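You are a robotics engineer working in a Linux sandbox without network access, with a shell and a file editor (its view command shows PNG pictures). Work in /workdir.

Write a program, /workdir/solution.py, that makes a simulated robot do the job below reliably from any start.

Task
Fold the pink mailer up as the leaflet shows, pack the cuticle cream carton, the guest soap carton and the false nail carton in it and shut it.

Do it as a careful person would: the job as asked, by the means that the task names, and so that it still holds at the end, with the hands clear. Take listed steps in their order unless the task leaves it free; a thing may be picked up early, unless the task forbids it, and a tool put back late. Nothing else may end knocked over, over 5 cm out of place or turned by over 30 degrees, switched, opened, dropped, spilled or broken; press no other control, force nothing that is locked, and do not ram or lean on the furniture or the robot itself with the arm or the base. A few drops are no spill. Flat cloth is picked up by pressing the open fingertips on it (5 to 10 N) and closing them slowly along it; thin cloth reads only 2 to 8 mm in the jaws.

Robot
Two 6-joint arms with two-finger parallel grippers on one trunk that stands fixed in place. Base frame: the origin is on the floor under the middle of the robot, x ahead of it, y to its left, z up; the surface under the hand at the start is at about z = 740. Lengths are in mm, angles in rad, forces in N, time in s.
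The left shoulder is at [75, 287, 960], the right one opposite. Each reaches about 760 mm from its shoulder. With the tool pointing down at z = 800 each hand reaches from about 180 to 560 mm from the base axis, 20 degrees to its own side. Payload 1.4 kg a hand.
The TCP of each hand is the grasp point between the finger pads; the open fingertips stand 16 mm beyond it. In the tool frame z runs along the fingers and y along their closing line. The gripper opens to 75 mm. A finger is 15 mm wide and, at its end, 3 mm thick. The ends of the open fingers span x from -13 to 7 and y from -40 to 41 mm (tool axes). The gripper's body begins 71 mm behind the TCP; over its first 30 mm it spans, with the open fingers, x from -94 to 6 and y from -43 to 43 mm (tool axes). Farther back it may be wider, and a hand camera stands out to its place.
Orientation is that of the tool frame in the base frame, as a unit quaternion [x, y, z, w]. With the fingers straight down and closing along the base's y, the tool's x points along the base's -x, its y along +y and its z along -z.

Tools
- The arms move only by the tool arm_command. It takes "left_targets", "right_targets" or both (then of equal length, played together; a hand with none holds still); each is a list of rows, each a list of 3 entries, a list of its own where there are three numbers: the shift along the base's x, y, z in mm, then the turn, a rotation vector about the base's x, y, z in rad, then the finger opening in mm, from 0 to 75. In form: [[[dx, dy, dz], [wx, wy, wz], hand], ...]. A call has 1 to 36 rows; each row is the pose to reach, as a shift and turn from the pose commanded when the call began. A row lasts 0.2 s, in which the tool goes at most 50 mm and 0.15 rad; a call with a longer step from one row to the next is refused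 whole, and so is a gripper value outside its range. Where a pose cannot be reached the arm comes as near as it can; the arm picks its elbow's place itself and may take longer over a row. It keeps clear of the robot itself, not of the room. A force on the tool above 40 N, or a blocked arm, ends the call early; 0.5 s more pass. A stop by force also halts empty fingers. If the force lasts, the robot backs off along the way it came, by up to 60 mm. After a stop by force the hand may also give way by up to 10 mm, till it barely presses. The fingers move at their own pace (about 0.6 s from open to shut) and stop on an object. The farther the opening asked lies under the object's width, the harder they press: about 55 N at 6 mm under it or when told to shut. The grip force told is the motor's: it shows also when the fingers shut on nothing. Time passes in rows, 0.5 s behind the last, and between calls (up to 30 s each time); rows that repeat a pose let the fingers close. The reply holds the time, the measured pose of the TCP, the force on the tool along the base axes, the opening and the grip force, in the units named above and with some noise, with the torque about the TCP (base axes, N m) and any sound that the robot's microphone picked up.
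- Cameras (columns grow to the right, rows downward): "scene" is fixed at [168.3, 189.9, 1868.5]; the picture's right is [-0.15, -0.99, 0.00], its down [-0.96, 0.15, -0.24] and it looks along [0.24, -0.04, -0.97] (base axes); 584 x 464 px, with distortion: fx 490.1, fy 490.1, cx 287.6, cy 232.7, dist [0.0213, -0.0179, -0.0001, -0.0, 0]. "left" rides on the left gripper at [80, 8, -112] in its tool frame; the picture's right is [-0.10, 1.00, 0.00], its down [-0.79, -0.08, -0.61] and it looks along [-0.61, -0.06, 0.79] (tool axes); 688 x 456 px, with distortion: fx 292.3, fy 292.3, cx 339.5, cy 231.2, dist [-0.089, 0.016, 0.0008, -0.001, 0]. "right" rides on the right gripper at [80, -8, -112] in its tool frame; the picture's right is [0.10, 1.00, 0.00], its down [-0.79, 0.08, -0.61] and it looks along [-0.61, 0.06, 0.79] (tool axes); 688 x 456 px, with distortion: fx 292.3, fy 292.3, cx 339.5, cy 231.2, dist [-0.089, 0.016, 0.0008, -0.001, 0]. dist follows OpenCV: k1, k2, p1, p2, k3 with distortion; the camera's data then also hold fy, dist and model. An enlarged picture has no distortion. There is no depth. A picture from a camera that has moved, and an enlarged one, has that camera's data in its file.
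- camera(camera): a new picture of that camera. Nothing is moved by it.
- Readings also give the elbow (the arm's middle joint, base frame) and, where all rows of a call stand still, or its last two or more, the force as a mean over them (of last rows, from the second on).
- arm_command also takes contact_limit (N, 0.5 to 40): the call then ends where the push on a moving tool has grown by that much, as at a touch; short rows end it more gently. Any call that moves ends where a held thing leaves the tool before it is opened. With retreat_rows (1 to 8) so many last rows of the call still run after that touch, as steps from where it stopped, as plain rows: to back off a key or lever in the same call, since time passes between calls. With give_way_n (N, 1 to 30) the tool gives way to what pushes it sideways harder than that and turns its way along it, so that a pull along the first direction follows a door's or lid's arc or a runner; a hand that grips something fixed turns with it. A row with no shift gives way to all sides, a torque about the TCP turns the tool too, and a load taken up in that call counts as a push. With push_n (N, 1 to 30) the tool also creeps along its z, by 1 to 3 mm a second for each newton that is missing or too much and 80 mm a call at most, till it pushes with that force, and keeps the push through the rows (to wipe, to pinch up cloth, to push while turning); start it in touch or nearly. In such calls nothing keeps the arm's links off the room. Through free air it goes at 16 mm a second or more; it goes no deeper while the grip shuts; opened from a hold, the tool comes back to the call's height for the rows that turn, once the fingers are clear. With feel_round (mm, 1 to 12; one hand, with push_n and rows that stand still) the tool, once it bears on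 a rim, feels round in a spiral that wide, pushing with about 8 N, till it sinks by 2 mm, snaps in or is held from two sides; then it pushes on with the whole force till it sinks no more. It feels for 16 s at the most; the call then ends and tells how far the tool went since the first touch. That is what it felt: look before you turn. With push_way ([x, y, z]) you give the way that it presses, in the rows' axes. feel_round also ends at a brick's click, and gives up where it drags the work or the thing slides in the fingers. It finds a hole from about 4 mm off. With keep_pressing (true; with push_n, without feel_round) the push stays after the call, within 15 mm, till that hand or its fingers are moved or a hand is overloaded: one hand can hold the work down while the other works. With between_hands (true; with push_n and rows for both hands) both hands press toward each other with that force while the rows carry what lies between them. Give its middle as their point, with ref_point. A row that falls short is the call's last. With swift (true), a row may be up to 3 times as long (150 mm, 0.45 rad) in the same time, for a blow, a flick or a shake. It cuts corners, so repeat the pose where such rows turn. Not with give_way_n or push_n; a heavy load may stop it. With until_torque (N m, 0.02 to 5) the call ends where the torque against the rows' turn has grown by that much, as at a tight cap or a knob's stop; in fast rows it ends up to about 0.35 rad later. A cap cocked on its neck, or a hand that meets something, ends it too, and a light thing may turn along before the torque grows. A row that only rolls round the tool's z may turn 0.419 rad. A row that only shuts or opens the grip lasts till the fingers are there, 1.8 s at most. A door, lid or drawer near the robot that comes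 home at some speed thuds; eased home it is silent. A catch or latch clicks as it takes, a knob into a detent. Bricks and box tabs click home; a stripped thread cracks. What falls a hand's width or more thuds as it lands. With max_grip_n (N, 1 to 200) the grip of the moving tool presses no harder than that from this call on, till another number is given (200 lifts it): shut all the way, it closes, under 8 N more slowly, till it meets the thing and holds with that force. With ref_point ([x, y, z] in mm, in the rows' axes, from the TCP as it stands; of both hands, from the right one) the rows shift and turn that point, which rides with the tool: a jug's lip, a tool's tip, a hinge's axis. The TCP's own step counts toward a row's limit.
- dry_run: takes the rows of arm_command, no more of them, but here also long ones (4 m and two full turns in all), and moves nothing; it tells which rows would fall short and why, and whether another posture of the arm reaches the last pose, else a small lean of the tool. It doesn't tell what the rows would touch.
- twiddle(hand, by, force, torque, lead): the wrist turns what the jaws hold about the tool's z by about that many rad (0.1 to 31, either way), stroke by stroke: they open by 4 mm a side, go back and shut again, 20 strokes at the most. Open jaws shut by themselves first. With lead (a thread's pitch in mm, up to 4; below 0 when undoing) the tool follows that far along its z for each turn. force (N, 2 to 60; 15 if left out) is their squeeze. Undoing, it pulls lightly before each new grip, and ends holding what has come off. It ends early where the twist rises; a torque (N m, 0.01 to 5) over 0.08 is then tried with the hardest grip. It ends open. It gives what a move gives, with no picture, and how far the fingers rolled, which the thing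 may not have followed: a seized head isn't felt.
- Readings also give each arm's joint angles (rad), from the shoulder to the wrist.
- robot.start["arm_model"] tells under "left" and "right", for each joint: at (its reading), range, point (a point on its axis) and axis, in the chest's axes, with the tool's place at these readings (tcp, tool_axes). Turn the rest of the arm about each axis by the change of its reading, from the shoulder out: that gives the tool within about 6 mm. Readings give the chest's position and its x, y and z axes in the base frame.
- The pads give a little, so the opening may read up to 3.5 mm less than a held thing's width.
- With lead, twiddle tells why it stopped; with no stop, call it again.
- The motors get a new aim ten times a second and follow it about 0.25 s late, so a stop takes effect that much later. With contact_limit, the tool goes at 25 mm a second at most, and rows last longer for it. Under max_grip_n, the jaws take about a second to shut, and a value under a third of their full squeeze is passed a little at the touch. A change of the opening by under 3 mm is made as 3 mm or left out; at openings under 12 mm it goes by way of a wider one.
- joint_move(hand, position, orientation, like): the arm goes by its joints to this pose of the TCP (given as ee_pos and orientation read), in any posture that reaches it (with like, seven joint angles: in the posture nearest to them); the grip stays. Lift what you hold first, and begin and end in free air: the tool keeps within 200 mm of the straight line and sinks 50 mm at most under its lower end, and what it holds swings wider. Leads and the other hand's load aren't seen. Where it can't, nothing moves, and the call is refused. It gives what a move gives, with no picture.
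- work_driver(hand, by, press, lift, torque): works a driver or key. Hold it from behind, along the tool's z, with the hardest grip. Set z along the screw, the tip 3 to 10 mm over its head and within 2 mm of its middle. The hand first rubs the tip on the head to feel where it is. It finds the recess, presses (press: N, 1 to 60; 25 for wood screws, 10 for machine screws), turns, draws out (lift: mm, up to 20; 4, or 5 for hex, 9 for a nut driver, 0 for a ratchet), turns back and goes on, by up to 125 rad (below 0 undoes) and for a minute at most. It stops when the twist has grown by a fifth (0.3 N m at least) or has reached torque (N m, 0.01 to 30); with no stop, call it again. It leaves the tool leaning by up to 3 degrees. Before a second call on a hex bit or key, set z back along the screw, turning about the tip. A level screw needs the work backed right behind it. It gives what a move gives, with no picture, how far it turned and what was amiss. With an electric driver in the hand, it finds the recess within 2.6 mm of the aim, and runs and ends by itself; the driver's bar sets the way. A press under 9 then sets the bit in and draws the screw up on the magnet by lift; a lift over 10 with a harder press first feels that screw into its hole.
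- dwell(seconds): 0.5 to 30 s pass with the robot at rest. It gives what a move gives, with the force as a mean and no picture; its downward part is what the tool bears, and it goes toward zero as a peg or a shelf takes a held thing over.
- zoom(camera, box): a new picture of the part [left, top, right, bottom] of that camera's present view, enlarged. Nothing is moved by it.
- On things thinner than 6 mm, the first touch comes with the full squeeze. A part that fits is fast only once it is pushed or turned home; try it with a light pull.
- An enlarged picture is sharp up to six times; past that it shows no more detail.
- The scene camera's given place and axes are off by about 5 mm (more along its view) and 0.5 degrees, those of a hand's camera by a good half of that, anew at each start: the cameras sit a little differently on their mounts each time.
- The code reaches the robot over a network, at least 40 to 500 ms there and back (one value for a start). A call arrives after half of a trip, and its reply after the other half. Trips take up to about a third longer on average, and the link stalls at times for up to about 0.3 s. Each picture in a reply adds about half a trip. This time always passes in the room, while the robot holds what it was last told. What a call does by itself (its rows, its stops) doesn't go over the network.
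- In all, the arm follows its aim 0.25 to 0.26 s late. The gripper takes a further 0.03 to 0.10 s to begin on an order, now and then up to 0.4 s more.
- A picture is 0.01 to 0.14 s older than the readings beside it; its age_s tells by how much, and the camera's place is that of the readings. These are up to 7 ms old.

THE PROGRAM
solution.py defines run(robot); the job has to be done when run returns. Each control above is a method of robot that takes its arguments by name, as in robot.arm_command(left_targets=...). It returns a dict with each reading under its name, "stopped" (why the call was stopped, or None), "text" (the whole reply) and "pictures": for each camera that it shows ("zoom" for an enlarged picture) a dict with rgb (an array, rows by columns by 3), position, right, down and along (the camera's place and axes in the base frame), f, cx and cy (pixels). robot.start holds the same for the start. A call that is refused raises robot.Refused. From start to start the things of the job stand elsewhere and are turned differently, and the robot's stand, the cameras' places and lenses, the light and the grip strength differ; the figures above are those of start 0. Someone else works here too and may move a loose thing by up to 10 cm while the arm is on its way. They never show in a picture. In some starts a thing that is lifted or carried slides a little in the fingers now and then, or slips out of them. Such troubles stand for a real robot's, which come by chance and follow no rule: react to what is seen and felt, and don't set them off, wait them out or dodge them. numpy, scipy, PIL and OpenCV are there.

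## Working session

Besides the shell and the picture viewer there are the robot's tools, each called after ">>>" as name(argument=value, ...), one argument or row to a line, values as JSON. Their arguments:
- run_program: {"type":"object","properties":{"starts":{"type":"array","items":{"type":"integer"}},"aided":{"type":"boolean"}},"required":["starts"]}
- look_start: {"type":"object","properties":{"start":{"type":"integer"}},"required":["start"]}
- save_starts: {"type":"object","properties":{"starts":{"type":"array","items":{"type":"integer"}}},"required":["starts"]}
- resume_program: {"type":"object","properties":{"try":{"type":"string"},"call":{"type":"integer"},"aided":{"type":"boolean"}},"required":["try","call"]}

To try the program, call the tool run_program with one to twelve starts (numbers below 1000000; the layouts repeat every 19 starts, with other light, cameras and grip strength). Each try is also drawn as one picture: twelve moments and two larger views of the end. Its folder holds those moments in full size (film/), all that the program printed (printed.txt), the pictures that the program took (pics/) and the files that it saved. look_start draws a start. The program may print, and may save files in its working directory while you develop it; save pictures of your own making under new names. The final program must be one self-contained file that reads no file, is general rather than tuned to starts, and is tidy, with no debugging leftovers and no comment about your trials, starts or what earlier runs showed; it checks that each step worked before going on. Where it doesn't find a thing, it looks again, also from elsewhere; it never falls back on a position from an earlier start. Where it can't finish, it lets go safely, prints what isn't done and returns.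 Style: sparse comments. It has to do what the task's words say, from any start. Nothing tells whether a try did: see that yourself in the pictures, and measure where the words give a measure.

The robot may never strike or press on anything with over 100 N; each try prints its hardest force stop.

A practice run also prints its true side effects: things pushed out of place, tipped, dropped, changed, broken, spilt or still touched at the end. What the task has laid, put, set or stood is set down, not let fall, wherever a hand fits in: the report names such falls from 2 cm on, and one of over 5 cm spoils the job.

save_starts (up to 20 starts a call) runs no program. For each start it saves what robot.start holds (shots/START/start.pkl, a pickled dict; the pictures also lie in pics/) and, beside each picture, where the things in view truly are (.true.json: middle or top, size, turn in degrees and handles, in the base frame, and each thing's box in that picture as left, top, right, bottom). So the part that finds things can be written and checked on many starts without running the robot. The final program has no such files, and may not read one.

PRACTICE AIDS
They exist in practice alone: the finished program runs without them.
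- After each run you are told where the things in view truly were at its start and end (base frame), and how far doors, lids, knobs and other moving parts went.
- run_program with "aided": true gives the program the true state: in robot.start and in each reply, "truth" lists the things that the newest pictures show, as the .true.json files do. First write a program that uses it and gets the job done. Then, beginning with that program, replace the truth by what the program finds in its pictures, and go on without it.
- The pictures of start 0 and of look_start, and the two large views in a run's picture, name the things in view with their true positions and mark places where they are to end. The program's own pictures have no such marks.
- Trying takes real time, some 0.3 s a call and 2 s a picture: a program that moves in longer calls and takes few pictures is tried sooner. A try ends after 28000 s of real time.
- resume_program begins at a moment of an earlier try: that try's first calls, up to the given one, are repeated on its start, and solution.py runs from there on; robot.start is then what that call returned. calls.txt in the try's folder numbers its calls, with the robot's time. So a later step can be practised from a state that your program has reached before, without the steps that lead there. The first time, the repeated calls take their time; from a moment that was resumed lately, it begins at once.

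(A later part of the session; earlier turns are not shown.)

```bash
cd /workdir && cat dev/e24.py && cat dev/ops.py
```

```text
def squash(w, L, arc, tops=((150, 8), (156, 12), (161, 14))):
    A = w.arms
    def pose(a, n):
        tip = arc.at(a) - 11 * arc.way(a) - arc.way(a + 90) * BOARD / 2
        return Pose(tip, arc.hand(1, 20, 0), 28, 1, arc.way(a + 90) * n)
    for a, n in tops:
        ok = A.move({L: [pose(a, n)]}, 4); show(w, 'p', L); see(w, 'left')
        if not ok: break
    A.move({L: [pose(b, 5 * max(0, b - 85) / 75) for b in np.linspace(a, 75, 12)]}, 12)
    letgo(w, L, UP * 50 + w.along(-8, 0))
def run(robot):
    A, w, L, R = prepare(robot, (345, 260, -15))
    go(w, R, R.leaned(Pose(w.point(60, -200, 120), w.hand(80, 30), 0)))
    peel(w, L, Arc(w, (-51.5, -45), (-1, 0), 62.1, 350), 1)
    hold(w, R, 97, -55, w.hand(100, 42, 0), 24)
    sweep(w, L, Arc(w, (51.5, -45), (-1, 0), 162, 380), 1, 6, 88, ((0, 60), (3, 10)), ((20, 50), (75, 14)), 11, 22, 'a')
    hold(w, R, 0, -185, w.hand(90, 40, 0), 24, 75); sync(w)
    go(w, L, L.leaned(Pose(w.point(0, 60, 150), w.hand(60), 75)))
    sweep(w, L, Arc(w, (51.5, 100), (1, 0), 149, 280), -1, true('back'), 128, ((30, 90, 170), (0, 5, 5)), ((40, 80), (75, 30)), 20, None, 'b', gap=13)
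    sync(w)
    go(w, L, L.leaned(Pose(w.point(-60, 0, 150), w.hand(0), 75)))
    sweep(w, L, Arc(w, (-51.5, -55), (-1, 0), 62.1, 300), 1, true('front'), 142, ((20, 90, 170), (3, 12, 20)), ((30, 70), (75, 28)), 11, False, 'd')
    sync(w); squash(w, L, Arc(w, (-51.5, -55), (-1, 0), 62.1, 300)); sync(w, 'e')
    go(w, L, L.leaned(Pose(w.point(60, 200, 200), w.hand(90), 0)))
    letgo(w, R, UP * 100); A.move({R: [R.goal.but(grip=0)] * 3}); sync(w)
    hold(w, R, 0, -50, w.hand(90, 40, 0), 24); sync(w)
    poke(w, L, 'front', 1, w.hand(90, -27), true('front'), 140, true('fearL') - 14)
    poke(w, L, 'back', 1, w.hand(90, -27), true('back') + 5, 140)
    A.move({L: [L.goal.but(w.along(0, 40, 60))]}); sync(w)
    peel(w, L, Arc(w, (-20, 153), (0, 1), 65.4, 200), 1, (22, 31), 4, 7, 22); sync(w, 'z')
    roll(w, L, 1, w.angles[BLANK.index['innerL']] + w.angles[BLANK.index['topL']])
class Arc:
    """The circle that a panel's edge follows about a level hinge."""
    def __init__(self, w, hinge, out, radius, moment):
        self.pivot, self.out, self.radius, self.moment = w.point(*hinge, BOARD / 2), w.along(*out), radius, moment
    def way(self, angle):
        return self.out * np.cos(np.radians(angle)) + UP * np.sin(np.radians(angle))
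    def at(self, angle):
        return self.pivot + self.radius * self.way(angle)
    def push(self, angle, share, inward=0.0):
        return self.way(angle + 90) * self.moment / self.radius * np.clip(share, 0, 1) - self.way(angle) * inward
    def hand(self, side, lean, roll=0):
        """Closing along the arc's plane, finger `side` outermost, the tips swung inward by lean."""
        return rv(np.cross(UP, self.out) * np.radians(lean)) @ hand(bearing(self.out) - 90 * side, roll)
def rest(top): return max(0, 0.55 * (top - 10))
def hold(w, arm, x, y, R, newtons=16, grip=0):
    A = w.arms
    if arm.goal.force[2] < -1: letgo(w, arm, UP * 45)
    pose = Pose(w.point(x, y, BOARD), R, grip).resting()
    go(w, arm, pose.but(UP * 45)); h = A.land(arm, pose, newtons); show(w, 'hold %.1f' % h, arm)
def letgo(w, arm, shift):
    w.arms.release(arm, shift); arm.let_rest(); arm.goal = arm.now()
def sweep(w, arm, arc, side, start, top, leans, grips, depth=20, end=None, name="s", roll=0, gap=6):
    A = w.arms
    def pose(a, share):
        lean = np.interp(a, *leans)
        tip = arc.at(a) - depth * arc.way(max(90 - lean, a)) - arc.way(a + 90) * BOARD / 2
        return Pose(tip, arc.hand(side, lean, roll), np.interp(a, *grips), side, arc.push(a, share, share * np.interp(a, (30, 70), (0.8, 0)) * arc.moment / arc.radius))
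    p0 = pose(start, 0).but(arc.out * gap, force=(0, 0, 0))
    go(w, arm, arm.leaned(p0.but(UP * 50))); A.move({arm: [p0]}); A.settle(arm)
    A.move({arm: [pose(start, 0.5)] * 3}, 6); see(w, arm.name, name + '0')
    for k, (a0, a1) in enumerate(((start, (start + top) / 2), ((start + top) / 2, top))):
        A.move({arm: [pose(a, min(1, 0.5 + (a - start) / 40)) for a in np.linspace(a0, a1, 15)]}, 12)
        show(w, 'swept', arm); see(w, arm.name, name + str(k + 1))
    tell(w, name + '3')
    if end is False: return
    end = rest(top) - 8 if end is None else end
    A.move({arm: [pose(a, (a - end) / (top - end)) for a in np.linspace(top, end, 12)]}, 20)
    letgo(w, arm, arc.out * 6 + UP * (depth + 15)); tell(w, name + '4')
def true(name): return TRUTH[{v: k for k, v in SHORT.items()}[name]]['now']
def peel(w, arm, arc, side, tops=(20, 36), inset=6, squeeze=10, roll=0):
    A = w.arms
    def pose(a, grip, squeeze=0):
        return Pose(base, rv(np.cross(arc.out, UP) * np.radians(a)) @ arc.hand(side, 3, roll), grip, -side, -UP * 15, squeeze).resting()
    base = arc.pivot - arc.out * inset + UP * BOARD / 2
    on = pose(0, 75).but(force=(0, 0, 0))
    go(w, arm, on.but(UP * 40)); print('land', A.land(arm, on, 15)); show(w, 'landed', arm)
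    base = base + arm.goal.tip - on.tip
    push = dict(push_n=20, push_way=[0, 0, -1]); span = arc.radius + inset
    for top in tops:
        A.move({arm: [pose(0, span, 20)] * 7}, max_grip_n=squeeze, **push); show(w, 'shut', arm)
        A.move({arm: [pose(top, span, 20)]}, 6, **push); show(w, 'peeled', arm); see(w, arm.name, 'peel%d' % top)
        A.move({arm: [pose(top / 2, span, 20), pose(top / 3, 75), pose(top / 3, 75), pose(0, 75)]}, 8, **push)
    letgo(w, arm, UP * 40); see(w, arm.name)
def poke(w, arm, wall, s, R, lean=80, top=140, start=-14):
    A = w.arms
    ear = wall[0] + 'ear' + 'LR'[s < 0]; x = 61 if wall == 'back' else -61
    def pose(e, share):
        at = lambda z: w.on(ear, x, s * 124, z, **{wall: lean, ear: e})
        return Pose(at(-7.5), R, 0, 0, (at(1) - at(0)) * 2.7 * share)
    p0 = pose(start, 0); out = w.along(0, s * 30, 0)
    go(w, arm, p0.but(out + UP * 50)); A.move({arm: [p0.but(out), p0]}, 15); A.settle(arm)
    for a0, a1 in ((start, 50), (50, top)):
        A.move({arm: [pose(e, np.clip((e - start - 14) / 14, 0, 1)) for e in np.linspace(a0, a1, 10)]}, 8); show(w, ear, arm); see(w, arm.name, f'{ear}{a1:03}')
    A.move({arm: [pose(e, np.clip((e - 75) / 65, 0, 1)) for e in np.linspace(top, 65, 6)] + [pose(65, 0).but(out)]}, 15); tell(w, ear + 'z', 150)
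def sync(w, name=None):
    f = zoomat(w, w.point(30, 0, 40), 230, name); print('   SYNC', angles(f))
    m = TRUTH['pink mailer']; w.place[:] = *m['centre'][:2], m['yaw'] + 90
    for n in f:
        if n in SHORT: w.angles[BLANK.index[SHORT[n]]] = TRUTH[n]['now']
def roll(w, arm, s, start, x=-18, ahead=22, depth=9):
    A = w.arms
    def way(a): return vec(np.cos(np.radians(a)), np.sin(np.radians(a)))
    def pose(outer, top, inner, lean, grip, f, depth=depth):
        a = outer + top + inner
        edge = vec(88.3, BOARD / 2) + 63.1 * way(outer) + 6.6 * way(outer + top) + 60.4 * way(a)
        along = max(a, 111 - lean); tip = edge - depth * way(along) - way(along + 90) * np.interp(a, (120, 180), (4.4, 1.4))
        f = f[0] * way(a + 90) - f[1] * way(a)
        R = rv(w.along(-s, 0) * np.radians(lean)) @ w.hand(0, ahead + 0.7 * max(0, lean - 40))
        return Pose(w.point(x, s * tip[0], tip[1]), R, grip, -s, w.along(0, s * f[0], f[1]))
    def astride(z, grip, lean=0, down=0):
        R = rv(w.along(-s, 0) * np.radians(lean)) @ w.hand(0, ahead)
        return Pose(w.point(x, s * (90.5 - grip * np.cos(np.radians(lean))), z), R, grip, -s, w.along(0, -s * min(2.5, lean / 4), -down))
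    p0 = pose(0, 0, start, 40, 0, (0, 0)).but(w.along(0, s * 7)); p0.tip[2] = max(p0.tip[2], TABLE + 4)
    go(w, arm, p0.but(UP * 40 + w.along(0, s * 15))); A.move({arm: [p0]}, 15); A.settle(arm)
    A.move({arm: [pose(0, 0, start, 40, 0, (0, 2))] * 3 + [pose(o, 4, start + 6, 40, 0, (1.8, np.interp(o, (15, 40), (2, 0)))) for o in np.linspace(3, 85, 14)]}, 9)
    show(w, 'raised', arm); see(w, arm.name, 'p0')
    A.move({arm: [pose(o, 2, start + 3, 40, 0, (1.8 * max(0, o - 40) / 45, 0)) for o in np.linspace(85, 25, 6)]}, 15); sync(w, 'p1')
    o0, t0, i0 = (w.angles[BLANK.index[n + 'LR'[s < 0]]] for n in ('outer', 'top', 'inner')); D = 45
    A.move({arm: [pose(o0 - 10, t0, i0, 55, 0, (0, 0)), pose(o0 - 10, t0, i0, 55, 0, (0, 0), D)]}, 15); A.settle(arm); see(w, arm.name, 'p2')
    i1 = i0 + 18
    parts = [[pose(o, t0 + 8 * k, i0 + 8 * k, 55 - 15 * k, 0, (3.5 * k, 0), D) for o, k in zip(np.linspace(o0, 90, 8), np.linspace(0, 1, 8))],
             [pose(90, t, i1, 30, g, (7, 0), D) for t, g in ((10, 0), (15, 15), (20, 30), (25, 38), (35, 38), (45, 38))],
             [pose(90, 55, i1, 30, 34, (7, 0), D), astride(64, 28, 28, 7), astride(58, 28, 24, 7)], [astride(52, 28, 18, 6), astride(44, 26, 10, 5)], [astride(38, 24, 6, 4), astride(32, 21, 3, 4), astride(27, 18, 0, 4)],
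             [astride(z, g, 0, 3).but(squeeze=q) for z, g, q in ((24, 14, 0), (22, 9, 1), (20, 9, 9), (18, 9, 9), (16, 9, 9), (14, 9, 9))]]
    for i, part in enumerate(parts):
        ok = A.move({arm: part}, 7, max_grip_n=12); show(w, 'roll', arm); sound(A); see(w, arm.name, 'r%d' % i)
        if not ok: return
    mid = arm.goal.but(tip=w.point(x, s * 85, 14), finger=0, force=(0, 0, 0), squeeze=0)
    A.move({arm: [mid.but(grip=0)] * 7}, max_grip_n=40); show(w, 'pinch', arm); sound(A); see(w, arm.name, 'r7')
    A.move({arm: [mid.but(grip=35, squeeze=0)] * 4}); sound(A); see(w, arm.name, 'r8'); tell(w, 'q6', 150)
def sound(A): print('   ', [l for l in A.reply['text'].split('\n') if 'sound' in l.lower() or 'click' in l or 'heard' in l])
```

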